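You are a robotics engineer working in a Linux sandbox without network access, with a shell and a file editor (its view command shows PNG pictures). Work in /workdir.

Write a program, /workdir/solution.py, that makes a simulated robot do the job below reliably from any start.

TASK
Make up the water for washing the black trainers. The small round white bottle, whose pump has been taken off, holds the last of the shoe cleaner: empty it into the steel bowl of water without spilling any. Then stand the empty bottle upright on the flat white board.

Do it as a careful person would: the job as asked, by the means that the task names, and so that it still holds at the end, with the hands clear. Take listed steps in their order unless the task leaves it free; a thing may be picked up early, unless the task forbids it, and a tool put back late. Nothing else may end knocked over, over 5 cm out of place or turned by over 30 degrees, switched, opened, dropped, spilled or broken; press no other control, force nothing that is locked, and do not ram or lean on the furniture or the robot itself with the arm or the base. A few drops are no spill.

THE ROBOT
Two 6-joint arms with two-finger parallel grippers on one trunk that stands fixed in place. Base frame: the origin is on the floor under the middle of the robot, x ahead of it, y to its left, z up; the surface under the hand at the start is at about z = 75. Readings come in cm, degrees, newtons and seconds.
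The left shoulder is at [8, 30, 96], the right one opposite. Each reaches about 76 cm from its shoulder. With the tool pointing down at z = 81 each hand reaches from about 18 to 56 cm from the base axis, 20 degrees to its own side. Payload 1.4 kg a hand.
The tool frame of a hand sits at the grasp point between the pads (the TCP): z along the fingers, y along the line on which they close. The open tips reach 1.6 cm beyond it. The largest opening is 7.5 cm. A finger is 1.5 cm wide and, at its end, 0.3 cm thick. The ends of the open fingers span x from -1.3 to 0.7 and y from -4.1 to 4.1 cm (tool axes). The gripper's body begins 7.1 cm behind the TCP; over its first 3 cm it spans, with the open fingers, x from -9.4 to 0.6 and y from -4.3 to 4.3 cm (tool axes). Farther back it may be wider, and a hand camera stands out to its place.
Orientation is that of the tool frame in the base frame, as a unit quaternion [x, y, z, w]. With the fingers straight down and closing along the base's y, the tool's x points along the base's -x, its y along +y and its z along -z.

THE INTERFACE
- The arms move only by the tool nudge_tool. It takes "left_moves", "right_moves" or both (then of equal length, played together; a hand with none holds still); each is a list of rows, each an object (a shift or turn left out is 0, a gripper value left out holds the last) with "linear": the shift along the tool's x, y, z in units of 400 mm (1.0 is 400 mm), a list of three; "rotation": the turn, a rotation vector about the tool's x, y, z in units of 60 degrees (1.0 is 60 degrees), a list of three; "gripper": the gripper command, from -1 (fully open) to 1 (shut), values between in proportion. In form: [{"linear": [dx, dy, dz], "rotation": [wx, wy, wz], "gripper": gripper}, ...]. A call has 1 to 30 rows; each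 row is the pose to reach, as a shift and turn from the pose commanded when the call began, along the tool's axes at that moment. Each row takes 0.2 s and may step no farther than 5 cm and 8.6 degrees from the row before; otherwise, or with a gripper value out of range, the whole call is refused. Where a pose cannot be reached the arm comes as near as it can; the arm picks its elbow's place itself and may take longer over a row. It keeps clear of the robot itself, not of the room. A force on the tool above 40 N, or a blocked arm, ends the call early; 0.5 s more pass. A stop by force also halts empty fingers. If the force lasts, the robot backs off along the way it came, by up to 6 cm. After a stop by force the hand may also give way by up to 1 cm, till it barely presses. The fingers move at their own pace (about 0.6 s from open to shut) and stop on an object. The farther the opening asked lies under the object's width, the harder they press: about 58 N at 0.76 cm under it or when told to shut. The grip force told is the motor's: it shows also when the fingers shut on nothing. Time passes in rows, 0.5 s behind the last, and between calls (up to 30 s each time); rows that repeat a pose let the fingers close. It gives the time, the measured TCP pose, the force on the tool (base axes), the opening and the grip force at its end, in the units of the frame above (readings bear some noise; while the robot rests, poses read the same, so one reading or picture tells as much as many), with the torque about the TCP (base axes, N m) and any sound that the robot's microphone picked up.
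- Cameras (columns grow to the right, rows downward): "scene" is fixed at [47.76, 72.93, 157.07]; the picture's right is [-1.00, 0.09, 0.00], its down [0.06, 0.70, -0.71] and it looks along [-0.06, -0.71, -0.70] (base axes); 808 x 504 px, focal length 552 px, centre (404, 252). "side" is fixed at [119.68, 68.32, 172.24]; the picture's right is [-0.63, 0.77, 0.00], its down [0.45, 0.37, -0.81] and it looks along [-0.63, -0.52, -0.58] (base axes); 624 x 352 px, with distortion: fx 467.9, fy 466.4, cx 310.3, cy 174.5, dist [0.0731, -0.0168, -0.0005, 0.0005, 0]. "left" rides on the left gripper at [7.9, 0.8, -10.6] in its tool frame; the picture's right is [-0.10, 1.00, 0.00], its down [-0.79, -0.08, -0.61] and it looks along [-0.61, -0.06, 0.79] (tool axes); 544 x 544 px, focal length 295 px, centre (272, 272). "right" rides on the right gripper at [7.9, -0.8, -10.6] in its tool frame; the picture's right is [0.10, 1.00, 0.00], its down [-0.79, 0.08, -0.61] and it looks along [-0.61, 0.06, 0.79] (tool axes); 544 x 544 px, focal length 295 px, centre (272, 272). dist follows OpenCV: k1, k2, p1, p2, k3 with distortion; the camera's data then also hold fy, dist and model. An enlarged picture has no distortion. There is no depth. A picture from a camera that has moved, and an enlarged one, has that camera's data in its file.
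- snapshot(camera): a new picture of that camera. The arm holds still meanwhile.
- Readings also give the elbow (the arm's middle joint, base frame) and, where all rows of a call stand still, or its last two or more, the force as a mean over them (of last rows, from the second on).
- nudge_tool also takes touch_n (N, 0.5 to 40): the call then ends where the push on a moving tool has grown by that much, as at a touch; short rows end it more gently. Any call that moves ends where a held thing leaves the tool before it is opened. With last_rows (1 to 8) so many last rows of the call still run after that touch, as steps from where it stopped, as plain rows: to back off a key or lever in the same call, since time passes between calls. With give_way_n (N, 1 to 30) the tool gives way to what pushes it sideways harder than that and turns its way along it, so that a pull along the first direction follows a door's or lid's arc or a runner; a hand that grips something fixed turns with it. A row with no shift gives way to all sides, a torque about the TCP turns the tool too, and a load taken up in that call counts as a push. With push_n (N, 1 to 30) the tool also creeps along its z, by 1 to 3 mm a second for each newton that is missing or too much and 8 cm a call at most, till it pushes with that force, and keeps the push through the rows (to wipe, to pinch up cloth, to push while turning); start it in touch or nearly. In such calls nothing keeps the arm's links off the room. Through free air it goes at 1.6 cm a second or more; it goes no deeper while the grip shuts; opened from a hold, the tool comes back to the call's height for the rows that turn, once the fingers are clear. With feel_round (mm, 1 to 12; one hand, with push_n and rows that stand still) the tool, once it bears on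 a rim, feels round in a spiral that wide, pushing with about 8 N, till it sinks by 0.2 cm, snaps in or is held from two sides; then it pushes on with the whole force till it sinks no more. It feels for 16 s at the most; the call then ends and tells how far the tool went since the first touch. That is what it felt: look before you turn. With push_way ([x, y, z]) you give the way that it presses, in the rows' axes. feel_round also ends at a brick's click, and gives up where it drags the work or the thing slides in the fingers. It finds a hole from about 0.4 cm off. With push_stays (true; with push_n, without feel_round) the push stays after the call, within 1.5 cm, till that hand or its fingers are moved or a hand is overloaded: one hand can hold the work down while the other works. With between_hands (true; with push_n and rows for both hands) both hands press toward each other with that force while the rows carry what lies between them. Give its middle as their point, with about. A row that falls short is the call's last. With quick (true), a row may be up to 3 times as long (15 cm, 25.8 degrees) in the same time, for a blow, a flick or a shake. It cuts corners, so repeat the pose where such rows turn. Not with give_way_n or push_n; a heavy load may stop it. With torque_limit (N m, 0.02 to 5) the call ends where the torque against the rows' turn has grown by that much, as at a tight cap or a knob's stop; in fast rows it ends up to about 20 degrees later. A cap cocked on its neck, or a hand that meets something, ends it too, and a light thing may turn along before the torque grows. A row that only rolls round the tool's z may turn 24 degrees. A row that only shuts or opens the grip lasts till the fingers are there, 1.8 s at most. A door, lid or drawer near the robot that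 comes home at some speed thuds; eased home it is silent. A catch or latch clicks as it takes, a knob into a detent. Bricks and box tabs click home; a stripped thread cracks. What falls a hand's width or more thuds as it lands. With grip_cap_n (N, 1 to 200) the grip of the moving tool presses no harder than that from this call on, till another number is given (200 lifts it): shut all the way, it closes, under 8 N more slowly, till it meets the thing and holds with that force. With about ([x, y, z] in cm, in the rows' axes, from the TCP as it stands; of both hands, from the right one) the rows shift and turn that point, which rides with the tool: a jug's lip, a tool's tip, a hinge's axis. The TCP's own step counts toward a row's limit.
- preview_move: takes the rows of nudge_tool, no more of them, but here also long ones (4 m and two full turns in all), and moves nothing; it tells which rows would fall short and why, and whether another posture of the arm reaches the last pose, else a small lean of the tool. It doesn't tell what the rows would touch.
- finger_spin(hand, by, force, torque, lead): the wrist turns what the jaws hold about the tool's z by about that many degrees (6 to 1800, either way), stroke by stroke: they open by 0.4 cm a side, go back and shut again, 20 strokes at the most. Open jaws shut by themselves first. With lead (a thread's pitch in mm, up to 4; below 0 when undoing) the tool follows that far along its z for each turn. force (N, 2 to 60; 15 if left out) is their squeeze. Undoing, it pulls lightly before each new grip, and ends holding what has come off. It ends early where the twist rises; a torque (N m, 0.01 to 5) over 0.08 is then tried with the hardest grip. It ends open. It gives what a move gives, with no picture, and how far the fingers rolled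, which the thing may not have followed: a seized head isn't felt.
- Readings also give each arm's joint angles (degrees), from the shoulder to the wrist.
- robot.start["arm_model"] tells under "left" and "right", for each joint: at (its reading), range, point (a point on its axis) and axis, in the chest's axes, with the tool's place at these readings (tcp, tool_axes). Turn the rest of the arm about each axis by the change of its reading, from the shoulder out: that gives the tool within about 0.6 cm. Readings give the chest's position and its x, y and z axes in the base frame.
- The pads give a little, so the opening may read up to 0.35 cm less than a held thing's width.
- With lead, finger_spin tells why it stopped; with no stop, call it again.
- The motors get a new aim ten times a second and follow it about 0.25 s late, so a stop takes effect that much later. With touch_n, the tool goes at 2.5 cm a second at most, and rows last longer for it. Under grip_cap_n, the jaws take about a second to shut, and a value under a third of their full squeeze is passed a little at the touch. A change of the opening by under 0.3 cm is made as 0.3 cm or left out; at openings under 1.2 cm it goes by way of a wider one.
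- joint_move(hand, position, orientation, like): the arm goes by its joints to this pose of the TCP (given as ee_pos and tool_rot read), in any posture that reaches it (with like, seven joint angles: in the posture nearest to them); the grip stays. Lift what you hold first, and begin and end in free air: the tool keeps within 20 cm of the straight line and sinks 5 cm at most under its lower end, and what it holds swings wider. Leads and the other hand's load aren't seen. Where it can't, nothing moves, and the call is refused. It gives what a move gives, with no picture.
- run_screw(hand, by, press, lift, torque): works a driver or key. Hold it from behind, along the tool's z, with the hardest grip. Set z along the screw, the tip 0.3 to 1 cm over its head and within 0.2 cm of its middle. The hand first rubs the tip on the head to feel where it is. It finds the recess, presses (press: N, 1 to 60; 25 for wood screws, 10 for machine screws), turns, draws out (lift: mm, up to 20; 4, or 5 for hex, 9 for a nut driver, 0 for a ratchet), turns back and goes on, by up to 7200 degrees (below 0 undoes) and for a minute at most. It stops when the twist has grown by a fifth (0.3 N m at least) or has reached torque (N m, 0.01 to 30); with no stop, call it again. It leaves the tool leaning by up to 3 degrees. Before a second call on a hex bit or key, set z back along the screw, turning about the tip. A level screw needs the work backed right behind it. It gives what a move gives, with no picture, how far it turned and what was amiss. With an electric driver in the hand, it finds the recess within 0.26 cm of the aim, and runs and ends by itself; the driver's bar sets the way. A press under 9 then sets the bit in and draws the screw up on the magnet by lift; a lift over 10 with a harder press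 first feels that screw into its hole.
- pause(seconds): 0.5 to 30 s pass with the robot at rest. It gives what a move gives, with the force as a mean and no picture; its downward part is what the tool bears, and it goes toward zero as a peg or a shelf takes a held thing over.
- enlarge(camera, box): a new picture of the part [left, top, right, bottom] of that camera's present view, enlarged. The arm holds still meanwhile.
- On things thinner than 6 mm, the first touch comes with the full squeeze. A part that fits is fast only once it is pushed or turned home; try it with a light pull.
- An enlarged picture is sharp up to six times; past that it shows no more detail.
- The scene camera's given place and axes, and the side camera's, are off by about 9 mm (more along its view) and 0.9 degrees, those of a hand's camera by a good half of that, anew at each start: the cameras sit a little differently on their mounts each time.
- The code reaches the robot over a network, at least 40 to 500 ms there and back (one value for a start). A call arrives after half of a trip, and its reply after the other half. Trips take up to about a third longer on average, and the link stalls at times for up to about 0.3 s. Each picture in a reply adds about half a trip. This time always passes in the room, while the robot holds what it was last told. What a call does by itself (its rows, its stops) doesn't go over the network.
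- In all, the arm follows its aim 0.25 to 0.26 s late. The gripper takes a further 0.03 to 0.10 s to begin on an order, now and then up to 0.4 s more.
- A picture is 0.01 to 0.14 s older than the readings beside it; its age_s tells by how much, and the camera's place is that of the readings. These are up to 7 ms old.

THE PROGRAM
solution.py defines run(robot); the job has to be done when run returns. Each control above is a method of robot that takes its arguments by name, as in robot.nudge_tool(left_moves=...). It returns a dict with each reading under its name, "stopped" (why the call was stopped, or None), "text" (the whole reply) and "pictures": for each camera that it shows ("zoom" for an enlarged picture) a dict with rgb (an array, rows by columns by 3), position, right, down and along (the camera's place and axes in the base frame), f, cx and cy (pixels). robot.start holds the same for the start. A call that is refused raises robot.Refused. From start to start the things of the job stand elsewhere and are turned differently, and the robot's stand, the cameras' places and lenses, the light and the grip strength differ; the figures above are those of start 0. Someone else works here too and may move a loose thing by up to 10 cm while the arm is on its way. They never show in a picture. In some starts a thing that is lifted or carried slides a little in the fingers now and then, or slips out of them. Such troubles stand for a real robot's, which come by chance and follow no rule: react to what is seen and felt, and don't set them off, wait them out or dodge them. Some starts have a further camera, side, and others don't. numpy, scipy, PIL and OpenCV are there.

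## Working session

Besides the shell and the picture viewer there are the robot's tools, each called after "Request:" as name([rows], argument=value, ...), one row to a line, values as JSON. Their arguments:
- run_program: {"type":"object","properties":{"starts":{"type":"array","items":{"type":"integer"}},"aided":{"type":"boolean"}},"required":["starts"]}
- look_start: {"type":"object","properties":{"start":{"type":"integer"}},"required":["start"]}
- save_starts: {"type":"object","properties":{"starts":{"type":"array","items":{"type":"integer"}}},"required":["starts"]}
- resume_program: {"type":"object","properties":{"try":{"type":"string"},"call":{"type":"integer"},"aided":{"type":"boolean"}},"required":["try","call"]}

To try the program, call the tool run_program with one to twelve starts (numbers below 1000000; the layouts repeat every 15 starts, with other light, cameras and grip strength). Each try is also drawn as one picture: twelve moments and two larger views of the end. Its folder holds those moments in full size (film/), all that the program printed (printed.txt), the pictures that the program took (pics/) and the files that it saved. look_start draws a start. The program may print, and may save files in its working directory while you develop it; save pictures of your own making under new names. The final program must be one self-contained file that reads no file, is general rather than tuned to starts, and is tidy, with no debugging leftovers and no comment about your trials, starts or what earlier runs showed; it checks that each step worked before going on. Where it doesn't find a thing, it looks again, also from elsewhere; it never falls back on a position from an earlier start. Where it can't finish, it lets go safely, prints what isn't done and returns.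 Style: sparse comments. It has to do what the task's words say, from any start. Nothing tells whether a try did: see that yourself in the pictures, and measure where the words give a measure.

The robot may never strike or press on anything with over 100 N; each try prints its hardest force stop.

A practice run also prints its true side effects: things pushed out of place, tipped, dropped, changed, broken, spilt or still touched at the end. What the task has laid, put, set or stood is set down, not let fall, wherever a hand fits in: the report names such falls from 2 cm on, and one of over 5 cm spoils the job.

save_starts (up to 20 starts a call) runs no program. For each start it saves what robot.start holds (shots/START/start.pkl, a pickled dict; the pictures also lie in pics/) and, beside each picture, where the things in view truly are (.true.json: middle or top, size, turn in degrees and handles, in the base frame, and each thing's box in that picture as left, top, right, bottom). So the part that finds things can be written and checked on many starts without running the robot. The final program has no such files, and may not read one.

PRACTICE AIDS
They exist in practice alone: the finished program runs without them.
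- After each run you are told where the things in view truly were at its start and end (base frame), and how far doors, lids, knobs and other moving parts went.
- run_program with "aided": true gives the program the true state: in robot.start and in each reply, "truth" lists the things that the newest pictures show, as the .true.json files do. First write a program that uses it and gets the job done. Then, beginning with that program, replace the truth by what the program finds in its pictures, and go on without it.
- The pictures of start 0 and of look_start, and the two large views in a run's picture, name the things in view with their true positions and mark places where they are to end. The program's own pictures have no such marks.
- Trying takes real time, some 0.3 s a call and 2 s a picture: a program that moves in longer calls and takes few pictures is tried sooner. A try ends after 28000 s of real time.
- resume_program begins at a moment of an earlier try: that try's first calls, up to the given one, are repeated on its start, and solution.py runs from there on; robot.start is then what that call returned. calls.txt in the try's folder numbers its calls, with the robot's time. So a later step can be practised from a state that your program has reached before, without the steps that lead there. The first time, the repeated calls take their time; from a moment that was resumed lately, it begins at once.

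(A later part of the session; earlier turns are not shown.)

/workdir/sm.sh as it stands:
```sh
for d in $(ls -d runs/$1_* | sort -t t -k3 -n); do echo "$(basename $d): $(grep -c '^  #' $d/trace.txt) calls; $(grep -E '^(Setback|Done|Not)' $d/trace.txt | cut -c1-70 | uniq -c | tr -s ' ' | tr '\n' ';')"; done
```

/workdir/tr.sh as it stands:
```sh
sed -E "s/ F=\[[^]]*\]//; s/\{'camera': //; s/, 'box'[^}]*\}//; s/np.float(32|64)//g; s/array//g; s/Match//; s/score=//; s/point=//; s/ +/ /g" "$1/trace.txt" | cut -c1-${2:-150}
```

Request:
run_program(starts=[1001,1002,1003,1004,1005,1006,1007,1008,1009,1010,1011,1012])

```text
start 1001: the program ran to its end; ended at 117 s after 48 calls; force stops 0; side effects: none; picture: runs/011_start1001/film.png
truly, at the start (base frame, cm): foam cleaner bottle middle [54.6, -25.1, 81.2], turned 40.0 degrees; steel bowl middle [73.7, -9.4, 79.8], turned 90.0 degrees; white shelf board middle [49.3, 11.8, 76.1], turned 80.0 degrees; pump collar middle [53.1, -43.0, 78.4], turned 142.0 degrees; foam cleaner pump middle [61.2, -41.8, 76.3], slid to -0.0 (shut 0.0, open 1.3); narrow detail brush middle [73.2, -27.7, 75.5], turned 107.0 degrees; stiff nylon shoe brush middle [72.5, -35.8, 76.8], turned 99.0 degrees; horsehair shoe brush middle [72.1, -42.6, 77.2], turned 99.0 degrees; laptop lid middle [77.8, 31.8, 86.6], turned to 111.0 degrees (shut 0.0, open 111.0); red sole brush middle [72.6, 5.9, 77.0], turned 78.0 degrees; tongue of the black left trainer middle [74.8, -53.1, 83.8], turned to -0.0 degrees (shut 0.0, open 50.0); black left trainer middle [74.6, -52.9, 81.1], turned 98.0 degrees
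truly, at the end (base frame, cm): foam cleaner bottle middle [48.6, 7.7, 83.4], turned 83.0 degrees; steel bowl middle [73.7, -9.4, 79.8], turned 90.0 degrees; white shelf board middle [49.3, 11.8, 76.1], turned 80.0 degrees
truly, parts that move: foam cleaner pump slides from 0 (shut) to 13 (open) mm: -0 at the start, -0 to -0 on the way, -0 at the end; laptop lid turns from 0 (shut) to 111 (open) degrees: 111 at the start, 111 to 111 on the way, 111 at the end; tongue of the black left trainer turns from 0 (shut) to 50 (open) degrees: -0 at the start, -0 to -0 on the way, -0 at the end; tongue of the black right trainer turns from 0 (shut) to 50 (open) degrees: -0 at the start, -0 to -0 on the way, -0 at the end; laptop esc key slides from 0 (shut) to 2 (open) mm: -0 at the start, -0 to -0 on the way, -0 at the end; laptop grave key slides from 0 (shut) to 2 (open) mm: -0 at the start, -0 to -0 on the way, -0 at the end; laptop tab key slides from 0 (shut) to 2 (open) mm: -0 at the start, -0 to -0 on the way, -0 at the end; laptop caps key slides from 0 (shut) to 2 (open) mm: -0 at the start, -0 to -0 on the way, -0 at the end
Done: the cleaner is in the bowl and the bottle stands on the board.

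start 1002: the program ran to its end; ended at 155 s after 54 calls; force stops 0; side effects: none; picture: runs/011_start1002/film.png
truly, at the start (base frame, cm): foam cleaner bottle middle [32.5, -19.6, 81.2], turned 81.0 degrees; steel bowl middle [68.7, -4.4, 79.8], turned 90.0 degrees; white shelf board middle [41.1, 23.9, 76.1], turned -103.0 degrees; pump collar middle [48.1, -38.0, 78.4], turned 142.0 degrees; foam cleaner pump middle [56.2, -36.8, 76.3], slid to -0.0 (shut 0.0, open 1.3); stiff nylon shoe brush middle [67.5, -30.8, 76.8], turned 99.0 degrees; horsehair shoe brush middle [67.1, -37.6, 77.2], turned 99.0 degrees; narrow detail brush middle [68.2, -22.7, 75.5], turned 107.0 degrees; red sole brush middle [67.6, 10.9, 77.0], turned 78.0 degrees; laptop lid middle [72.8, 36.8, 86.6], turned to 111.0 degrees (shut 0.0, open 111.0); tongue of the black left trainer middle [69.8, -48.1, 83.8], turned to -0.0 degrees (shut 0.0, open 50.0); black left trainer middle [69.6, -47.9, 81.1], turned 98.0 degrees; laptop esc key middle [76.9, 22.0, 76.5], slid to -0.0 (shut 0.0, open 0.2); laptop grave key middle [78.4, 21.5, 76.5], slid to -0.0 (shut 0.0, open 0.2); laptop one key middle [78.9, 23.4, 76.5], slid to -0.0 (shut 0.0, open 0.2); laptop two key middle [79.4, 25.2, 76.5], slid to -0.0 (shut 0.0, open 0.2)
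truly, at the end (base frame, cm): foam cleaner bottle middle [37.6, 17.1, 83.4], turned 153.0 degrees; steel bowl middle [68.7, -4.4, 79.8], turned 90.0 degrees; white shelf board middle [41.1, 23.9, 76.1], turned -103.0 degrees
truly, parts that move: foam cleaner pump slides from 0 (shut) to 13 (open) mm: -0 at the start, -0 to -0 on the way, -0 at the end; laptop lid turns from 0 (shut) to 111 (open) degrees: 111 at the start, 111 to 111 on the way, 111 at the end; tongue of the black left trainer turns from 0 (shut) to 50 (open) degrees: -0 at the start, -0 to -0 on the way, -0 at the end; laptop esc key slides from 0 (shut) to 2 (open) mm: -0 at the start, -0 to -0 on the way, -0 at the end; laptop grave key slides from 0 (shut) to 2 (open) mm: -0 at the start, -0 to -0 on the way, -0 at the end; laptop one key slides from 0 (shut) to 2 (open) mm: -0 at the start, -0 to -0 on the way, -0 at the end; laptop two key slides from 0 (shut) to 2 (open) mm: -0 at the start, -0 to -0 on the way, -0 at the end; laptop three key slides from 0 (shut) to 2 (open) mm: -0 at the start, -0 to -0 on the way, -0 at the end
Done: the cleaner is in the bowl and the bottle stands on the board.

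start 1003: the program ran to its end; ended at 112 s after 58 calls; force stops 0; side effects: none; picture: runs/011_start1003/film.png
truly, at the start (base frame, cm): foam cleaner bottle middle [47.7, -28.2, 81.2], turned -157.0 degrees; steel bowl middle [68.7, -4.4, 79.8], turned 90.0 degrees; white shelf board middle [38.1, 9.7, 76.1], turned -78.0 degrees; pump collar middle [48.1, -38.0, 78.4], turned 142.0 degrees; foam cleaner pump middle [56.2, -36.8, 76.3], slid to -0.0 (shut 0.0, open 1.3); stiff nylon shoe brush middle [67.5, -30.8, 76.8], turned 99.0 degrees; horsehair shoe brush middle [67.1, -37.6, 77.2], turned 99.0 degrees; narrow detail brush middle [68.2, -22.7, 75.5], turned 107.0 degrees; red sole brush middle [67.6, 10.9, 77.0], turned 78.0 degrees; laptop lid middle [72.8, 36.8, 86.6], turned to 111.0 degrees (shut 0.0, open 111.0); tongue of the black left trainer middle [69.8, -48.1, 83.8], turned to -0.0 degrees (shut 0.0, open 50.0); black left trainer middle [69.6, -47.9, 81.1], turned 98.0 degrees; laptop esc key middle [76.9, 22.0, 76.5], slid to -0.0 (shut 0.0, open 0.2); laptop f one key middle [77.4, 23.8, 76.5], slid to -0.0 (shut 0.0, open 0.2); laptop f two key middle [77.9, 25.6, 76.5], slid to -0.0 (shut 0.0, open 0.2); laptop f three key middle [78.4, 27.4, 76.5], slid to -0.0 (shut 0.0, open 0.2)
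truly, at the end (base frame, cm): foam cleaner bottle middle [37.3, 10.8, 83.4], turned -98.0 degrees; steel bowl middle [68.7, -4.4, 79.8], turned 90.0 degrees; white shelf board middle [38.1, 9.7, 76.1], turned -78.0 degrees
truly, parts that move: foam cleaner pump slides from 0 (shut) to 13 (open) mm: -0 at the start, -0 to -0 on the way, -0 at the end; laptop lid turns from 0 (shut) to 111 (open) degrees: 111 at the start, 111 to 111 on the way, 111 at the end; tongue of the black left trainer turns from 0 (shut) to 50 (open) degrees: -0 at the start, -0 to -0 on the way, -0 at the end; laptop esc key slides from 0 (shut) to 2 (open) mm: -0 at the start, -0 to -0 on the way, -0 at the end; laptop f one key slides from 0 (shut) to 2 (open) mm: -0 at the start, -0 to -0 on the way, -0 at the end; laptop f two key slides from 0 (shut) to 2 (open) mm: -0 at the start, -0 to -0 on the way, -0 at the end; laptop f three key slides from 0 (shut) to 2 (open) mm: -0 at the start, -0 to -0 on the way, -0 at the end; laptop f four key slides from 0 (shut) to 2 (open) mm: -0 at the start, -0 to -0 on the way, -0 at the end
Done: the cleaner is in the bowl and the bottle stands on the board.

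start 1004: the program ran to its end; ended at 191 s after 91 calls; force stops 0; side effects: none; picture: runs/011_start1004/film.png
truly, at the start (base frame, cm): foam cleaner bottle middle [39.5, -11.9, 81.2], turned 146.0 degrees; steel bowl middle [68.7, 0.6, 79.8], turned 90.0 degrees; white shelf board middle [44.5, 24.8, 76.1], turned 91.0 degrees; pump collar middle [48.1, -33.0, 78.4], turned 142.0 degrees; foam cleaner pump middle [56.2, -31.8, 76.3], slid to -0.0 (shut 0.0, open 1.3); horsehair shoe brush middle [67.1, -32.6, 77.2], turned 99.0 degrees; red sole brush middle [67.6, 15.9, 77.0], turned 78.0 degrees; stiff nylon shoe brush middle [67.5, -25.8, 76.8], turned 99.0 degrees; narrow detail brush middle [68.2, -17.7, 75.5], turned 107.0 degrees; tongue of the black left trainer middle [69.8, -43.1, 83.8], turned to -0.0 degrees (shut 0.0, open 50.0); laptop lid middle [72.8, 41.8, 86.6], turned to 111.0 degrees (shut 0.0, open 111.0); black left trainer middle [69.6, -42.9, 81.1], turned 98.0 degrees; laptop esc key middle [76.9, 27.0, 76.5], slid to -0.0 (shut 0.0, open 0.2); laptop f one key middle [77.4, 28.8, 76.5], slid to -0.0 (shut 0.0, open 0.2); laptop f two key middle [77.9, 30.6, 76.5], slid to -0.0 (shut 0.0, open 0.2); long-handled scouring brush middle [83.2, 18.8, 76.7], turned 83.0 degrees
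truly, at the end (base frame, cm): foam cleaner bottle middle [46.7, 25.7, 83.4], turned -160.0 degrees; steel bowl middle [68.7, 0.6, 79.8], turned 90.0 degrees; white shelf board middle [44.5, 24.8, 76.1], turned 91.0 degrees
truly, parts that move: foam cleaner pump slides from 0 (shut) to 13 (open) mm: -0 at the start, -0 to -0 on the way, -0 at the end; tongue of the black left trainer turns from 0 (shut) to 50 (open) degrees: -0 at the start, -0 to -0 on the way, -0 at the end; laptop lid turns from 0 (shut) to 111 (open) degrees: 111 at the start, 111 to 111 on the way, 111 at the end; laptop esc key slides from 0 (shut) to 2 (open) mm: -0 at the start, -0 to -0 on the way, -0 at the end; laptop f one key slides from 0 (shut) to 2 (open) mm: -0 at the start, -0 to -0 on the way, -0 at the end; laptop f two key slides from 0 (shut) to 2 (open) mm: -0 at the start, -0 to -0 on the way, -0 at the end; laptop f three key slides from 0 (shut) to 2 (open) mm: -0 at the start, -0 to -0 on the way, -0 at the end; laptop grave key slides from 0 (shut) to 2 (open) mm: -0 at the start, -0 to -0 on the way, -0 at the end
Done: the cleaner is in the bowl and the bottle stands on the board.

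start 1005: the program ran to its end; ended at 165 s after 63 calls; force stops 0; side effects: none; picture: runs/011_start1005/film.png
truly, at the start (base frame, cm): foam cleaner bottle middle [31.7, -21.3, 81.2], turned 50.0 degrees; steel bowl middle [63.7, -4.4, 79.8], turned 90.0 degrees; white shelf board middle [34.9, 25.9, 76.1], turned -171.0 degrees; pump collar middle [43.1, -38.0, 78.4], turned 142.0 degrees; foam cleaner pump middle [51.2, -36.8, 76.3], slid to -0.0 (shut 0.0, open 1.3); stiff nylon shoe brush middle [62.5, -30.8, 76.8], turned 99.0 degrees; horsehair shoe brush middle [62.1, -37.6, 77.2], turned 99.0 degrees; narrow detail brush middle [63.2, -22.7, 75.5], turned 107.0 degrees; laptop lid middle [67.8, 36.8, 86.6], turned to 111.0 degrees (shut 0.0, open 111.0); red sole brush middle [62.6, 10.9, 77.0], turned 78.0 degrees; tongue of the black left trainer middle [64.8, -48.1, 83.8], turned to -0.0 degrees (shut 0.0, open 50.0); black left trainer middle [64.6, -47.9, 81.1], turned 98.0 degrees; laptop grave key middle [73.4, 21.5, 76.5], slid to -0.0 (shut 0.0, open 0.2); laptop one key middle [73.9, 23.4, 76.5], slid to -0.0 (shut 0.0, open 0.2); laptop two key middle [74.4, 25.2, 76.5], slid to -0.0 (shut 0.0, open 0.2); laptop three key middle [74.9, 27.0, 76.5], slid to -0.0 (shut 0.0, open 0.2)
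truly, at the end (base frame, cm): foam cleaner bottle middle [26.6, 24.3, 83.4], turned -107.0 degrees; steel bowl middle [63.7, -4.4, 79.8], turned 90.0 degrees; white shelf board middle [34.9, 25.9, 76.1], turned -171.0 degrees; pump collar middle [43.1, -38.0, 78.4], turned 142.0 degrees
truly, parts that move: foam cleaner pump slides from 0 (shut) to 13 (open) mm: -0 at the start, -0 to -0 on the way, -0 at the end; laptop lid turns from 0 (shut) to 111 (open) degrees: 111 at the start, 111 to 111 on the way, 111 at the end; tongue of the black left trainer turns from 0 (shut) to 50 (open) degrees: -0 at the start, -0 to -0 on the way, -0 at the end; laptop grave key slides from 0 (shut) to 2 (open) mm: -0 at the start, -0 to -0 on the way, -0 at the end; laptop one key slides from 0 (shut) to 2 (open) mm: -0 at the start, -0 to -0 on the way, -0 at the end; laptop two key slides from 0 (shut) to 2 (open) mm: -0 at the start, -0 to -0 on the way, -0 at the end; laptop three key slides from 0 (shut) to 2 (open) mm: -0 at the start, -0 to -0 on the way, -0 at the end; laptop four key slides from 0 (shut) to 2 (open) mm: -0 at the start, -0 to -0 on the way, -0 at the end
Done: the cleaner is in the bowl and the bottle stands on the board.

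start 1006: the program ran to its end; ended at 104 s after 51 calls; force stops 0; side effects: none; picture: runs/011_start1006/film.png
truly, at the start (base frame, cm): foam cleaner bottle middle [44.7, -31.1, 81.2], turned 9.0 degrees; steel bowl middle [68.7, -4.4, 79.8], turned 90.0 degrees; white shelf board middle [39.4, 3.1, 76.1], turned 68.0 degrees; pump collar middle [48.0, -34.0, 78.4], turned -107.0 degrees; foam cleaner pump middle [56.3, -34.9, 76.7], slid to -0.0 (shut 0.0, open 1.3); stiff nylon shoe brush middle [67.5, -30.8, 76.8], turned 99.0 degrees; horsehair shoe brush middle [67.1, -37.6, 77.2], turned 99.0 degrees; narrow detail brush middle [68.2, -22.7, 75.5], turned 107.0 degrees; red sole brush middle [67.6, 10.9, 77.0], turned 78.0 degrees; laptop lid middle [72.8, 36.8, 86.6], turned to 111.0 degrees (shut 0.0, open 111.0); tongue of the black left trainer middle [69.8, -48.1, 83.8], turned to -0.0 degrees (shut 0.0, open 50.0); black left trainer middle [69.6, -47.9, 81.1], turned 98.0 degrees; laptop esc key middle [76.9, 22.0, 76.5], slid to -0.0 (shut 0.0, open 0.2); laptop f one key middle [77.4, 23.8, 76.5], slid to -0.0 (shut 0.0, open 0.2); laptop f two key middle [77.9, 25.6, 76.5], slid to -0.0 (shut 0.0, open 0.2); laptop f three key middle [78.4, 27.4, 76.5], slid to -0.0 (shut 0.0, open 0.2)
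truly, at the end (base frame, cm): foam cleaner bottle middle [40.4, 3.4, 83.4], turned 67.0 degrees; steel bowl middle [68.7, -4.4, 79.8], turned 90.0 degrees; white shelf board middle [39.4, 3.1, 76.1], turned 68.0 degrees
truly, parts that move: foam cleaner pump slides from 0 (shut) to 13 (open) mm: -0 at the start, -0 to -0 on the way, -0 at the end; laptop lid turns from 0 (shut) to 111 (open) degrees: 111 at the start, 111 to 111 on the way, 111 at the end; tongue of the black left trainer turns from 0 (shut) to 50 (open) degrees: -0 at the start, -0 to -0 on the way, -0 at the end; laptop esc key slides from 0 (shut) to 2 (open) mm: -0 at the start, -0 to -0 on the way, -0 at the end; laptop f one key slides from 0 (shut) to 2 (open) mm: -0 at the start, -0 to -0 on the way, -0 at the end; laptop f two key slides from 0 (shut) to 2 (open) mm: -0 at the start, -0 to -0 on the way, -0 at the end; laptop f three key slides from 0 (shut) to 2 (open) mm: -0 at the start, -0 to -0 on the way, -0 at the end; laptop f four key slides from 0 (shut) to 2 (open) mm: -0 at the start, -0 to -0 on the way, -0 at the end
Done: the cleaner is in the bowl and the bottle stands on the board.

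start 1007: the program ran to its end; ended at 116 s after 49 calls; force stops 0; side effects: none; picture: runs/011_start1007/film.png
truly, at the start (base frame, cm): foam cleaner bottle middle [35.4, -28.6, 81.2], turned 142.0 degrees; steel bowl middle [68.7, -4.4, 79.8], turned 90.0 degrees; white shelf board middle [44.8, 9.0, 76.1], turned -87.0 degrees; pump collar middle [48.1, -38.0, 78.4], turned 142.0 degrees; foam cleaner pump middle [56.2, -36.8, 76.3], slid to -0.0 (shut 0.0, open 1.3); stiff nylon shoe brush middle [67.5, -30.8, 76.8], turned 99.0 degrees; horsehair shoe brush middle [67.1, -37.6, 77.2], turned 99.0 degrees; narrow detail brush middle [68.2, -22.7, 75.5], turned 107.0 degrees; red sole brush middle [67.6, 10.9, 77.0], turned 78.0 degrees; laptop lid middle [72.8, 36.8, 86.6], turned to 111.0 degrees (shut 0.0, open 111.0); tongue of the black left trainer middle [69.8, -48.1, 83.8], turned to -0.0 degrees (shut 0.0, open 50.0); black left trainer middle [69.6, -47.9, 81.1], turned 98.0 degrees; laptop grave key middle [78.4, 21.5, 76.5], slid to -0.0 (shut 0.0, open 0.2); laptop one key middle [78.9, 23.4, 76.5], slid to -0.0 (shut 0.0, open 0.2); laptop two key middle [79.4, 25.2, 76.5], slid to -0.0 (shut 0.0, open 0.2); long-handled scouring brush middle [83.2, 13.8, 76.7], turned 83.0 degrees
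truly, at the end (base frame, cm): foam cleaner bottle middle [46.8, 9.2, 83.4], turned -146.0 degrees; steel bowl middle [68.7, -4.4, 79.8], turned 90.0 degrees; white shelf board middle [44.8, 9.0, 76.1], turned -87.0 degrees
truly, parts that move: foam cleaner pump slides from 0 (shut) to 13 (open) mm: -0 at the start, -0 to -0 on the way, -0 at the end; laptop lid turns from 0 (shut) to 111 (open) degrees: 111 at the start, 111 to 111 on the way, 111 at the end; tongue of the black left trainer turns from 0 (shut) to 50 (open) degrees: -0 at the start, -0 to -0 on the way, -0 at the end; laptop grave key slides from 0 (shut) to 2 (open) mm: -0 at the start, -0 to -0 on the way, -0 at the end; laptop one key slides from 0 (shut) to 2 (open) mm: -0 at the start, -0 to -0 on the way, -0 at the end; laptop two key slides from 0 (shut) to 2 (open) mm: -0 at the start, -0 to -0 on the way, -0 at the end; laptop three key slides from 0 (shut) to 2 (open) mm: -0 at the start, -0 to -0 on the way, -0 at the end; tongue of the black right trainer turns from 0 (shut) to 50 (open) degrees: -0 at the start, -0 to -0 on the way, -0 at the end
Done: the cleaner is in the bowl and the bottle stands on the board.

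start 1008: the program ran to its end; ended at 104 s after 49 calls; force stops 0; side effects: none; picture: runs/011_start1008/film.png
truly, at the start (base frame, cm): foam cleaner bottle middle [39.6, -20.2, 81.2], turned 58.0 degrees; steel bowl middle [68.7, -4.4, 79.8], turned 90.0 degrees; white shelf board middle [39.2, 5.5, 76.1], turned -2.0 degrees; pump collar middle [48.1, -38.0, 78.4], turned 142.0 degrees; foam cleaner pump middle [56.2, -36.8, 76.3], slid to -0.0 (shut 0.0, open 1.3); stiff nylon shoe brush middle [67.5, -30.8, 76.8], turned 99.0 degrees; horsehair shoe brush middle [67.1, -37.6, 77.2], turned 99.0 degrees; narrow detail brush middle [68.2, -22.7, 75.5], turned 107.0 degrees; red sole brush middle [67.6, 10.9, 77.0], turned 78.0 degrees; laptop lid middle [72.8, 36.8, 86.6], turned to 111.0 degrees (shut 0.0, open 111.0); tongue of the black left trainer middle [69.8, -48.1, 83.8], turned to -0.0 degrees (shut 0.0, open 50.0); black left trainer middle [69.6, -47.9, 81.1], turned 98.0 degrees; laptop grave key middle [78.4, 21.5, 76.5], slid to -0.0 (shut 0.0, open 0.2); laptop one key middle [78.9, 23.4, 76.5], slid to -0.0 (shut 0.0, open 0.2); laptop two key middle [79.4, 25.2, 76.5], slid to -0.0 (shut 0.0, open 0.2); long-handled scouring brush middle [83.2, 13.8, 76.7], turned 83.0 degrees
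truly, at the end (base frame, cm): foam cleaner bottle middle [40.5, 4.7, 83.4], turned 103.0 degrees; steel bowl middle [68.7, -4.4, 79.8], turned 90.0 degrees; white shelf board middle [39.2, 5.5, 76.1], turned -2.0 degrees; pump collar middle [48.1, -38.0, 78.4], turned 142.0 degrees
truly, parts that move: foam cleaner pump slides from 0 (shut) to 13 (open) mm: -0 at the start, -0 to -0 on the way, -0 at the end; laptop lid turns from 0 (shut) to 111 (open) degrees: 111 at the start, 111 to 111 on the way, 111 at the end; tongue of the black left trainer turns from 0 (shut) to 50 (open) degrees: -0 at the start, -0 to -0 on the way, -0 at the end; laptop grave key slides from 0 (shut) to 2 (open) mm: -0 at the start, -0 to -0 on the way, -0 at the end; laptop one key slides from 0 (shut) to 2 (open) mm: -0 at the start, -0 to -0 on the way, -0 at the end; laptop two key slides from 0 (shut) to 2 (open) mm: -0 at the start, -0 to -0 on the way, -0 at the end; tongue of the black right trainer turns from 0 (shut) to 50 (open) degrees: -0 at the start, -0 to -0 on the way, -0 at the end; laptop esc key slides from 0 (shut) to 2 (open) mm: -0 at the start, -0 to -0 on the way, -0 at the end
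Done: the cleaner is in the bowl and the bottle stands on the board.

start 1009: the program ran to its end; ended at 106 s after 46 calls; force stops 0; side effects: none; picture: runs/011_start1009/film.png
truly, at the start (base frame, cm): foam cleaner bottle middle [28.7, -10.2, 81.2], turned 156.0 degrees; steel bowl middle [63.7, 0.6, 79.8], turned 90.0 degrees; white shelf board middle [32.7, 13.3, 76.1], turned 179.0 degrees; pump collar middle [43.1, -33.0, 78.4], turned 142.0 degrees; foam cleaner pump middle [51.2, -31.8, 76.3], slid to -0.0 (shut 0.0, open 1.3); horsehair shoe brush middle [62.1, -32.6, 77.2], turned 99.0 degrees; stiff nylon shoe brush middle [62.5, -25.8, 76.8], turned 99.0 degrees; red sole brush middle [62.6, 15.9, 77.0], turned 78.0 degrees; tongue of the black left trainer middle [64.8, -43.1, 83.8], turned to -0.0 degrees (shut 0.0, open 50.0); narrow detail brush middle [63.2, -17.7, 75.5], turned 107.0 degrees; laptop lid middle [67.8, 41.8, 86.6], turned to 111.0 degrees (shut 0.0, open 111.0); black left trainer middle [64.6, -42.9, 81.1], turned 98.0 degrees; long-handled scouring brush middle [78.2, 18.8, 76.7], turned 83.0 degrees; laptop grave key middle [73.4, 26.5, 76.5], slid to -0.0 (shut 0.0, open 0.2); laptop one key middle [73.9, 28.4, 76.5], slid to -0.0 (shut 0.0, open 0.2); laptop two key middle [74.4, 30.2, 76.5], slid to -0.0 (shut 0.0, open 0.2)
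truly, at the end (base frame, cm): foam cleaner bottle middle [32.7, 12.4, 83.4], turned 176.0 degrees; steel bowl middle [63.7, 0.6, 79.8], turned 90.0 degrees; white shelf board middle [32.7, 13.3, 76.1], turned 179.0 degrees; pump collar middle [43.1, -33.0, 78.4], turned 142.0 degrees
truly, parts that move: foam cleaner pump slides from 0 (shut) to 13 (open) mm: -0 at the start, -0 to -0 on the way, -0 at the end; tongue of the black left trainer turns from 0 (shut) to 50 (open) degrees: -0 at the start, -0 to -0 on the way, -0 at the end; laptop lid turns from 0 (shut) to 111 (open) degrees: 111 at the start, 111 to 111 on the way, 111 at the end; laptop grave key slides from 0 (shut) to 2 (open) mm: -0 at the start, -0 to -0 on the way, -0 at the end; laptop one key slides from 0 (shut) to 2 (open) mm: -0 at the start, -0 to -0 on the way, -0 at the end; laptop two key slides from 0 (shut) to 2 (open) mm: -0 at the start, -0 to -0 on the way, -0 at the end; laptop three key slides from 0 (shut) to 2 (open) mm: -0 at the start, -0 to -0 on the way, -0 at the end; laptop tab key slides from 0 (shut) to 2 (open) mm: -0 at the start, -0 to -0 on the way, -0 at the end
Done: the cleaner is in the bowl and the bottle stands on the board.

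start 1010: the program ran to its end; ended at 114 s after 51 calls; force stops 0; side effects: none; picture: runs/011_start1010/film.png
truly, at the start (base frame, cm): foam cleaner bottle middle [48.1, -26.7, 81.2], turned -15.0 degrees; steel bowl middle [68.7, -4.4, 79.8], turned 90.0 degrees; white shelf board middle [38.3, 4.7, 76.1], turned 70.0 degrees; pump collar middle [48.1, -38.0, 78.4], turned 142.0 degrees; foam cleaner pump middle [56.2, -36.8, 76.3], slid to -0.0 (shut 0.0, open 1.3); stiff nylon shoe brush middle [67.5, -30.8, 76.8], turned 99.0 degrees; horsehair shoe brush middle [67.1, -37.6, 77.2], turned 99.0 degrees; narrow detail brush middle [68.2, -22.7, 75.5], turned 107.0 degrees; red sole brush middle [67.6, 10.9, 77.0], turned 78.0 degrees; laptop lid middle [72.8, 36.8, 86.6], turned to 111.0 degrees (shut 0.0, open 111.0); tongue of the black left trainer middle [69.8, -48.1, 83.8], turned to -0.0 degrees (shut 0.0, open 50.0); black left trainer middle [69.6, -47.9, 81.1], turned 98.0 degrees; laptop esc key middle [76.9, 22.0, 76.5], slid to -0.0 (shut 0.0, open 0.2); laptop f one key middle [77.4, 23.8, 76.5], slid to -0.0 (shut 0.0, open 0.2); laptop f two key middle [77.9, 25.6, 76.5], slid to -0.0 (shut 0.0, open 0.2); laptop f three key middle [78.4, 27.4, 76.5], slid to -0.0 (shut 0.0, open 0.2)
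truly, at the end (base frame, cm): foam cleaner bottle middle [38.7, 5.6, 83.4], turned 36.0 degrees; steel bowl middle [68.7, -4.4, 79.8], turned 90.0 degrees; white shelf board middle [38.3, 4.7, 76.1], turned 70.0 degrees
truly, parts that move: foam cleaner pump slides from 0 (shut) to 13 (open) mm: -0 at the start, -0 to -0 on the way, -0 at the end; laptop lid turns from 0 (shut) to 111 (open) degrees: 111 at the start, 111 to 111 on the way, 111 at the end; tongue of the black left trainer turns from 0 (shut) to 50 (open) degrees: -0 at the start, -0 to -0 on the way, -0 at the end; laptop esc key slides from 0 (shut) to 2 (open) mm: -0 at the start, -0 to -0 on the way, -0 at the end; laptop f one key slides from 0 (shut) to 2 (open) mm: -0 at the start, -0 to -0 on the way, -0 at the end; laptop f two key slides from 0 (shut) to 2 (open) mm: -0 at the start, -0 to -0 on the way, -0 at the end; laptop f three key slides from 0 (shut) to 2 (open) mm: -0 at the start, -0 to -0 on the way, -0 at the end; laptop grave key slides from 0 (shut) to 2 (open) mm: -0 at the start, -0 to -0 on the way, -0 at the end
Done: the cleaner is in the bowl and the bottle stands on the board.

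start 1011: the program ran to its end; ended at 110 s after 58 calls; force stops 0; side effects: none; picture: runs/011_start1011/film.png
truly, at the start (base frame, cm): foam cleaner bottle middle [47.8, -19.2, 81.2], turned -165.0 degrees; steel bowl middle [68.7, -9.4, 79.8], turned 90.0 degrees; white shelf board middle [40.3, 3.5, 76.1], turned -103.0 degrees; pump collar middle [48.1, -43.0, 78.4], turned 142.0 degrees; foam cleaner pump middle [56.2, -41.8, 76.3], slid to -0.0 (shut 0.0, open 1.3); narrow detail brush middle [68.2, -27.7, 75.5], turned 107.0 degrees; stiff nylon shoe brush middle [67.5, -35.8, 76.8], turned 99.0 degrees; horsehair shoe brush middle [67.1, -42.6, 77.2], turned 99.0 degrees; laptop lid middle [72.8, 31.8, 86.6], turned to 111.0 degrees (shut 0.0, open 111.0); red sole brush middle [67.6, 5.9, 77.0], turned 78.0 degrees; tongue of the black left trainer middle [69.8, -53.1, 83.8], turned to -0.0 degrees (shut 0.0, open 50.0); black left trainer middle [69.6, -52.9, 81.1], turned 98.0 degrees; laptop f one key middle [77.4, 18.8, 76.5], slid to -0.0 (shut 0.0, open 0.2); laptop f two key middle [77.9, 20.6, 76.5], slid to -0.0 (shut 0.0, open 0.2); laptop esc key middle [76.9, 17.0, 76.5], slid to -0.0 (shut 0.0, open 0.2); laptop f three key middle [78.4, 22.4, 76.5], slid to -0.0 (shut 0.0, open 0.2)
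truly, at the end (base frame, cm): foam cleaner bottle middle [40.2, 5.0, 83.4], turned -128.0 degrees; steel bowl middle [68.7, -9.4, 79.8], turned 90.0 degrees; white shelf board middle [40.3, 3.5, 76.1], turned -103.0 degrees
truly, parts that move: foam cleaner pump slides from 0 (shut) to 13 (open) mm: -0 at the start, -0 to -0 on the way, -0 at the end; laptop lid turns from 0 (shut) to 111 (open) degrees: 111 at the start, 111 to 111 on the way, 111 at the end; tongue of the black left trainer turns from 0 (shut) to 50 (open) degrees: -0 at the start, -0 to -0 on the way, -0 at the end; laptop f one key slides from 0 (shut) to 2 (open) mm: -0 at the start, -0 to -0 on the way, -0 at the end; laptop f two key slides from 0 (shut) to 2 (open) mm: -0 at the start, -0 to -0 on the way, -0 at the end; laptop esc key slides from 0 (shut) to 2 (open) mm: -0 at the start, -0 to -0 on the way, -0 at the end; laptop f three key slides from 0 (shut) to 2 (open) mm: -0 at the start, -0 to -0 on the way, -0 at the end; laptop one key slides from 0 (shut) to 2 (open) mm: -0 at the start, -0 to -0 on the way, -0 at the end
Done: the cleaner is in the bowl and the bottle stands on the board.

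start 1012: the program ran to its end; ended at 119 s after 49 calls; force stops 0; side effects: none; picture: runs/011_start1012/film.png
truly, at the start (base frame, cm): foam cleaner bottle middle [40.0, -22.2, 81.2], turned 9.0 degrees; steel bowl middle [68.7, -4.4, 79.8], turned 90.0 degrees; white shelf board middle [39.3, 15.0, 76.1], turned 72.0 degrees; pump collar middle [48.1, -38.0, 78.4], turned 142.0 degrees; foam cleaner pump middle [56.2, -36.8, 76.3], slid to -0.0 (shut 0.0, open 1.3); stiff nylon shoe brush middle [67.5, -30.8, 76.8], turned 99.0 degrees; horsehair shoe brush middle [67.1, -37.6, 77.2], turned 99.0 degrees; narrow detail brush middle [68.2, -22.7, 75.5], turned 107.0 degrees; red sole brush middle [67.6, 10.9, 77.0], turned 78.0 degrees; laptop lid middle [72.8, 36.8, 86.6], turned to 111.0 degrees (shut 0.0, open 111.0); tongue of the black left trainer middle [69.8, -48.1, 83.8], turned to -0.0 degrees (shut 0.0, open 50.0); black left trainer middle [69.6, -47.9, 81.1], turned 98.0 degrees; long-handled scouring brush middle [83.2, 13.8, 76.7], turned 83.0 degrees
truly, at the end (base frame, cm): foam cleaner bottle middle [40.1, 14.2, 83.4], turned 67.0 degrees; steel bowl middle [68.7, -4.4, 79.8], turned 90.0 degrees; white shelf board middle [39.3, 15.0, 76.1], turned 72.0 degrees; pump collar middle [48.1, -38.0, 78.4], turned 142.0 degrees
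truly, parts that move: foam cleaner pump slides from 0 (shut) to 13 (open) mm: -0 at the start, -0 to -0 on the way, -0 at the end; laptop lid turns from 0 (shut) to 111 (open) degrees: 111 at the start, 111 to 111 on the way, 111 at the end; tongue of the black left trainer turns from 0 (shut) to 50 (open) degrees: -0 at the start, -0 to -0 on the way, -0 at the end; tongue of the black right trainer turns from 0 (shut) to 50 (open) degrees: -0 at the start, -0 to -0 on the way, -0 at the end; laptop caps key slides from 0 (shut) to 2 (open) mm: -0 at the start, -0 to -0 on the way, -0 at the end; laptop ctrl key slides from 0 (shut) to 2 (open) mm: -0 at the start, -0 to -0 on the way, -0 at the end; laptop shift key slides from 0 (shut) to 2 (open) mm: -0 at the start, -0 to -0 on the way, -0 at the end; laptop fn key slides from 0 (shut) to 2 (open) mm: -0 at the start, -0 to -0 on the way, -0 at the end
Done: the cleaner is in the bowl and the bottle stands on the board.
```

```bash
cd /workdir; sh sm.sh 011; ls runs/011_start1004; sh tr.sh runs/011_start1004 130 | grep -v '^ err' | head -120
```

```text
011_start1001: 48 calls;  1 Done: the cleaner is in the bowl and the bottle stands on the board.;
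011_start1002: 54 calls;  1 Done: the cleaner is in the bowl and the bottle stands on the board.;
011_start1003: 58 calls;  1 Done: the cleaner is in the bowl and the bottle stands on the board.;
011_start1004: 91 calls;  1 Done: the cleaner is in the bowl and the bottle stands on the board.;
011_start1005: 63 calls;  1 Done: the cleaner is in the bowl and the bottle stands on the board.;
011_start1006: 51 calls;  1 Done: the cleaner is in the bowl and the bottle stands on the board.;
011_start1007: 49 calls;  1 Done: the cleaner is in the bowl and the bottle stands on the board.;
011_start1008: 49 calls;  1 Done: the cleaner is in the bowl and the bottle stands on the board.;
011_start1009: 46 calls;  1 Done: the cleaner is in the bowl and the bottle stands on the board.;
011_start1010: 51 calls;  1 Done: the cleaner is in the bowl and the bottle stands on the board.;
011_start1011: 58 calls;  1 Done: the cleaner is in the bowl and the bottle stands on the board.;
011_start1012: 49 calls;  1 Done: the cleaner is in the bowl and the bottle stands on the board.;
calls.txt
film
film.png
log.pkl
pics
printed.txt
solution.py
trace.txt
 #1 t=2.1 r get_clear>rise n=7 p=[39.45, -30.11, 96.4] w=7.5 g=0.0 
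 #2 t=4.3 l get_clear>rise n=7 p=[39.78, 29.95, 96.36] w=7.5 g=0.0 
 #3 t=7.8 r survey>park>travel n=14 p=[17.72, -47.08, 105.27] w=7.5 g=0.2 
 #4 t=11.6 l survey>park>travel n=15 p=[17.85, 46.82, 105.37] w=7.5 g=0.0 
 #5 pic 'scene' start survey>fixed_views
 #6 pic 'side' start survey>fixed_views
 locate find_bowl ((1.1758419711077268), ([69.44, 1.47, 84.6 ]), yaw=0.0) [(0.68, 3.2), (0.5, 2.3)]
 locate find_board_under_bottle ((1.7592984), ([45.37, 25. , 77.2 ]), yaw=(90.0)) [(0.85, 2.9), (0.91, 2.5)]
 locate standing_bottles ((2.1055131641600044), ([ 40.57, -11.42, 75. ]), yaw=0.0) [(1.1, 3.9), (1.01, 2.0)]
 #7 t=21.4 r pick_up>travel n=20 p=[35.6, -36.75, 103.17] w=7.5 g=0.1 
 #8 t=25.9 r pick_up>travel n=19 p=[39.64, -8.09, 97.36] w=7.5 g=0.0 
 #9 pic 'right'} start pick_up>sight_bottle
 sight ((0.805411257059633), ([ 39.97, -12.62, 87.35]), yaw=0.0)
 #10 t=27.9 r pick_up>travel n=3 p=[40.03, -12.42, 92.44] w=7.5 g=0.0 
 #11 t=29.5 r pick_up>settle>line n=4 p=[40.12, -12.62, 90.07] w=7.5 g=0.0 
 #12 t=30.4 r pick_up>settle>line n=1 p=[40.01, -12.69, 89.35] w=7.5 g=0.0 
 #13 pic 'right'} start pick_up>sight_bottle
 sight ((0.9315902672474887), ([ 40.09, -12.26, 87.35]), yaw=0.0)
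 #14 t=31.8 r pick_up>settle>line n=1 p=[39.98, -12.52, 89.1] w=7.5 g=0.1 
 #15 t=32.7 r pick_up>settle>line n=1 p=[40.14, -12.33, 89.25] w=7.5 g=0.0 
 #16 pic 'right'} start pick_up>sight_bottle
 sight ((0.9173474315870749), ([ 40.09, -12.14, 87.35]), yaw=0.0)
 #17 t=35.3 r pick_up>settle>line n=7 p=[40.41, -11.82, 83.14] w=7.5 g=0.0 
 #18 t=36.2 r pick_up>settle>line n=1 p=[40.09, -12.22, 82.66] w=7.5 g=0.0 
 #19 pic 'right'} start pick_up>sight_bottle
 sight ((1.017292437522611), ([ 40.33, -11.78, 87.35]), yaw=0.0)
 #20 t=39.5 r pick_up>grip n=1 p=[40.03, -12.33, 82.58] w=4.25 g=10.1 
 #21 t=40.8 r pick_up>grip n=3 p=[39.99, -12.3, 82.56] w=3.53 g=9.9 
 #22 t=42.1 r pick_up>grip n=3 p=[39.99, -12.31, 82.55] w=3.5 g=10.1 
 #23 t=45.6 r pick_up>rise n=11 p=[39.92, -12.37, 94.59] w=3.53 g=10.4 
 #24 pic 'right'} start pick_up
 inspect 0.79 [ 2.33 0.07 -3.81] [ 0.61 0. -0.79] [0.16 0.18]
 #25 t=52.6 r pour>travel n=27 p=[70.31, 6.02, 95.53] w=3.53 g=9.6 
 #26 pic 'scene' start pour>fixed_views
 #27 pic 'side' start pour>fixed_views
 #28 pic 'right'} start pour
 inspect 0.72 [ 1.63 0.02 -3.26] [ 0.52 0. -0.85] [0.17 0.24]
 locate find_bowl ((1.2527782690908897), ([69.51, 0.59, 84.6 ]), yaw=0.0) [(0.2, 3.0), (0.49, 3.2), (0.34, 2.3), (0.22, 1.6)]
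 #29 t=59.8 r pour>tip n=24 p=[72.99, 5.18, 93.74] w=3.53 g=9.9 
 #30 t=65.3 r pour>tip n=24 p=[71.85, 2.91, 102.27] w=3.5 g=9.3 
 #31 t=70.1 r pour>tip>wait n=0 p=[71.86, 2.91, 102.24] w=3.5 g=9.5 
 #32 t=75.6 r pour>tip n=24 p=[71.24, 4.06, 98.55] w=3.53 g=9.3 
 #33 t=80.0 r stand_on_board>travel n=16 p=[40.3, 13.99, 95.31] w=3.5 g=8.8 
 #34 pic 'right'} start stand_on_board
 inspect 0.57 [ 0.46 0.06 -2.31] [ 0.38 0. -0.93] [0.11 0.19]
 #35 pic 'scene' start stand_on_board>fixed_views
 #36 pic 'side' start stand_on_board>fixed_views
 locate find_board ((1.9550834), ([45.18, 24.87, 77.2 ]), yaw=(93.0)) [(0.2, 3.0), (0.81, 2.9), (0.43, 2.5), (0.51, 2.3)]
 #37 t=89.5 r stand_on_board>pass_on>retire>travel n=19 p=[40.45, -11.98, 94.63] w=3.53 g=9.3 
 #38 t=92.7 r stand_on_board>pass_on>stand_on_table>travel n=9 p=[38.68, -0.61, 93.77] w=3.5 g=9.6 
 #39 pic 'right'} start stand_on_board>pass_on>stand_on_table
 inspect 0.62 [ 0.16 0.04 -2.42] [ 0.3 0. -0.95] [0.16 0.23]
 #40 t=96.2 r stand_on_board>pass_on>stand_on_table>set_down>line n=10 p=[38.86, 0.01, 87.1] w=3.53 g=9.2 
 #41 t=97.4 r stand_on_board>pass_on>stand_on_table>set_down>touch_down n=2 p=[38.91, -0.03, 86.5] w=3.53 g=8.8 
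 #42 t=98.5 r stand_on_board>pass_on>stand_on_table>set_down>touch_down n=2 p=[38.88, 0.01, 86.0] w=3.53 g=9.3 
 #43 t=99.7 r stand_on_board>pass_on>stand_on_table>set_down>touch_down n=2 p=[38.91, -0.0, 85.61] w=3.53 g=9.5 
 #44 t=100.8 r stand_on_board>pass_on>stand_on_table>set_down>touch_down n=2 p=[38.92, -0.01, 85.22] w=3.53 g=9.7 
 #45 t=102.0 r stand_on_board>pass_on>stand_on_table>set_down>touch_down n=2 p=[38.91, 0.0, 85.21] w=3.5 g=9.6 
 #46 t=103.1 r stand_on_board>pass_on>stand_on_table>set_down>touch_down n=2 p=[38.99, -0.09, 85.15] w=3.53 g=10.0 
 #47 t=104.3 r stand_on_board>pass_on>stand_on_table>set_down>touch_down n=2 p=[39.13, -0.21, 85.14] w=3.5 g=9.6 
 #48 t=105.6 r stand_on_board>pass_on>stand_on_table>set_down>release n=2 p=[38.96, -0.04, 84.07] w=7.5 g=0.1 
 #49 t=108.8 r stand_on_board>pass_on>stand_on_table>set_down>withdraw>line n=12 p=[39.02, -0.31, 93.21] w=7.5 g=0.0 
 #50 t=110.3 r survey>park>rise n=4 p=[39.73, 0.72, 97.48] w=7.5 g=0.0 
 #51 t=115.2 r survey>park>travel n=21 p=[38.78, -35.2, 104.5] w=7.5 g=0.0 
 #52 t=120.2 r survey>park>travel n=21 p=[17.62, -46.82, 105.02] w=7.5 g=0.0 
 #53 pic 'scene' start survey>fixed_views
 #54 pic 'side' start survey>fixed_views
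 locate find_bowl ((1.1780963375292863), ([69.44, 1.47, 84.6 ]), yaw=0.0) [(0.68, 3.2), (0.5, 2.3)]
 locate find_board_under_bottle ((1.8836678), ([45.56, 25.19, 77.2 ]), yaw=(93.0)) [(0.2, 3.0), (0.85, 2.9), (0.83, 2.5)]
 locate standing_bottles ((1.6833022884740079), ([38.99, 1.56, 75. ]), yaw=0.0) [(0.88, 3.5), (0.8, 2.1)]
 #55 t=130.2 l pick_up>travel n=24 p=[36.58, 35.79, 102.54] w=7.5 g=0.0 
 #56 t=135.5 l pick_up>travel n=23 p=[36.15, 0.7, 97.56] w=7.5 g=0.0 
 #57 pic 'left'} start pick_up>sight_bottle
 sight ((0.8103217741843126), ([37.43, -0.12, 87.35]), yaw=0.0)
 #58 t=137.5 l pick_up>travel n=3 p=[37.43, -0.34, 93.48] w=7.5 g=0.0 
 #59 t=139.2 l pick_up>settle>line n=5 p=[37.48, -0.13, 89.2] w=7.5 g=0.0 
 #60 pic 'left'} start pick_up>sight_bottle
 sight ((0.7869662854420735), ([37.67, 0.36, 87.35]), yaw=0.0)
 #61 t=140.6 l pick_up>settle>line n=1 p=[37.61, 0.42, 88.82] w=7.5 g=0.0 
 #62 t=141.6 l pick_up>settle>line n=1 p=[37.7, 0.47, 88.76] w=7.5 g=0.1 
 #63 t=142.5 l pick_up>settle>line n=1 p=[37.72, 0.37, 89.38] w=7.5 g=0.1 
 #64 pic 'left'} start pick_up>sight_bottle
 sight ((0.85288552218188), ([37.67, 0.24, 87.35]), yaw=0.0)
 #65 t=145.2 l pick_up>settle>line n=8 p=[37.69, -0.03, 83.6] w=7.5 g=0.1 
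 #66 t=146.2 l pick_up>settle>line n=1 p=[37.71, 0.18, 82.76] w=7.5 g=0.0 
 #67 pic 'left'} start pick_up>sight_bottle
 sight ((0.92003735208028), ([37.55, 0.48, 87.35]), yaw=0.0)
 #68 t=149.3 l pick_up>grip n=1 p=[37.54, 0.24, 82.52] w=4.31 g=5.4 
 #69 t=150.7 l pick_up>grip n=3 p=[37.6, 0.3, 82.55] w=3.63 g=8.1 
 #70 t=152.0 l pick_up>grip n=3 p=[37.6, 0.3, 82.55] w=3.63 g=9.0 
 #71 t=154.9 l pick_up>rise n=11 p=[37.6, 0.52, 94.63] w=3.63 g=8.9 
 #72 pic 'left'} start pick_up
 inspect 0.66 [ 2.87 -0.25 -3.92] [ 0.62 0. -0.78] [0.04 0.1 ]
 #73 t=159.2 l stand_on_board>travel n=13 p=[46.02, 24.76, 93.49] w=3.63 g=8.9 
 #74 pic 'left'} start stand_on_board
 inspect 0.69 [ 2.87 -0.24 -3.91] [ 0.63 0. -0.78] [0.05 0.11]
 #75 pic 'scene' start stand_on_board>fixed_views
 #76 pic 'side' start stand_on_board>fixed_views
 locate find_board ((1.3916719), ([45.53, 25.04, 77.2 ]), yaw=(93.0)) [(0.2, 3.0), (0.64, 2.9), (0.41, 2.5), (0.14, 2.0)]
 #77 t=166.8 l stand_on_board>set_down>line n=10 p=[45.9, 25.26, 86.46] w=3.63 g=9.0 
 #78 t=168.0 l stand_on_board>set_down>touch_down n=2 p=[45.79, 25.31, 85.9] w=3.63 g=9.3 
 #79 t=169.2 l stand_on_board>set_down>touch_down n=2 p=[45.88, 25.29, 85.44] w=3.63 g=9.2 
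 #80 t=170.3 l stand_on_board>set_down>touch_down n=2 p=[45.89, 25.27, 84.92] w=3.63 g=8.9 
 #81 t=171.4 l stand_on_board>set_down>touch_down n=2 p=[45.94, 25.29, 84.56] w=3.63 g=8.8 
 #82 t=172.6 l stand_on_board>set_down>touch_down n=2 p=[46.12, 25.43, 84.46] w=3.63 g=9.0 
 #83 t=173.8 l stand_on_board>set_down>touch_down n=2 p=[46.31, 25.5, 84.39] w=3.63 g=8.3 
 #84 t=174.9 l stand_on_board>set_down>touch_down n=2 p=[46.47, 25.59, 84.36] w=3.63 g=8.7 
 #85 t=176.3 l stand_on_board>set_down>release n=2 p=[46.05, 25.59, 83.29] w=7.5 g=0.0 
 #86 t=179.6 l stand_on_board>set_down>withdraw>line n=13 p=[44.03, 23.55, 93.09] w=7.5 g=0.0 
 #87 t=180.9 l survey>park>rise n=3 p=[43.93, 23.52, 96.5] w=7.5 g=0.0 
 #88 t=185.7 l survey>park>travel n=20 p=[32.36, 44.19, 101.42] w=7.5 g=0.1 
 #89 t=190.4 l survey>park>travel n=20 p=[17.46, 46.95, 105.13] w=7.5 g=0.0 
 #90 pic 'scene' start survey>fixed_views
 #91 pic 'side' start survey>fixed_views
 locate find_bowl ((1.1749976940923414), ([69.44, 1.32, 84.6 ]), yaw=0.0) [(0.68, 3.2), (0.5, 2.3)]
 locate find_board_under_bottle ((1.721077), ([45.59, 24.85, 77.2 ]), yaw=(90.0)) [(0.2, 3.0), (0.75, 2.9), (0.77, 2.5)]
 locate standing_bottles ((2.1857347159108236), ([47.67, 25.74, 77.2 ]), yaw=0.0) [(1.0, 2.8), (1.19, 2.5)]
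Done: the cleaner is in the bowl and the bottle stands on the board.
```

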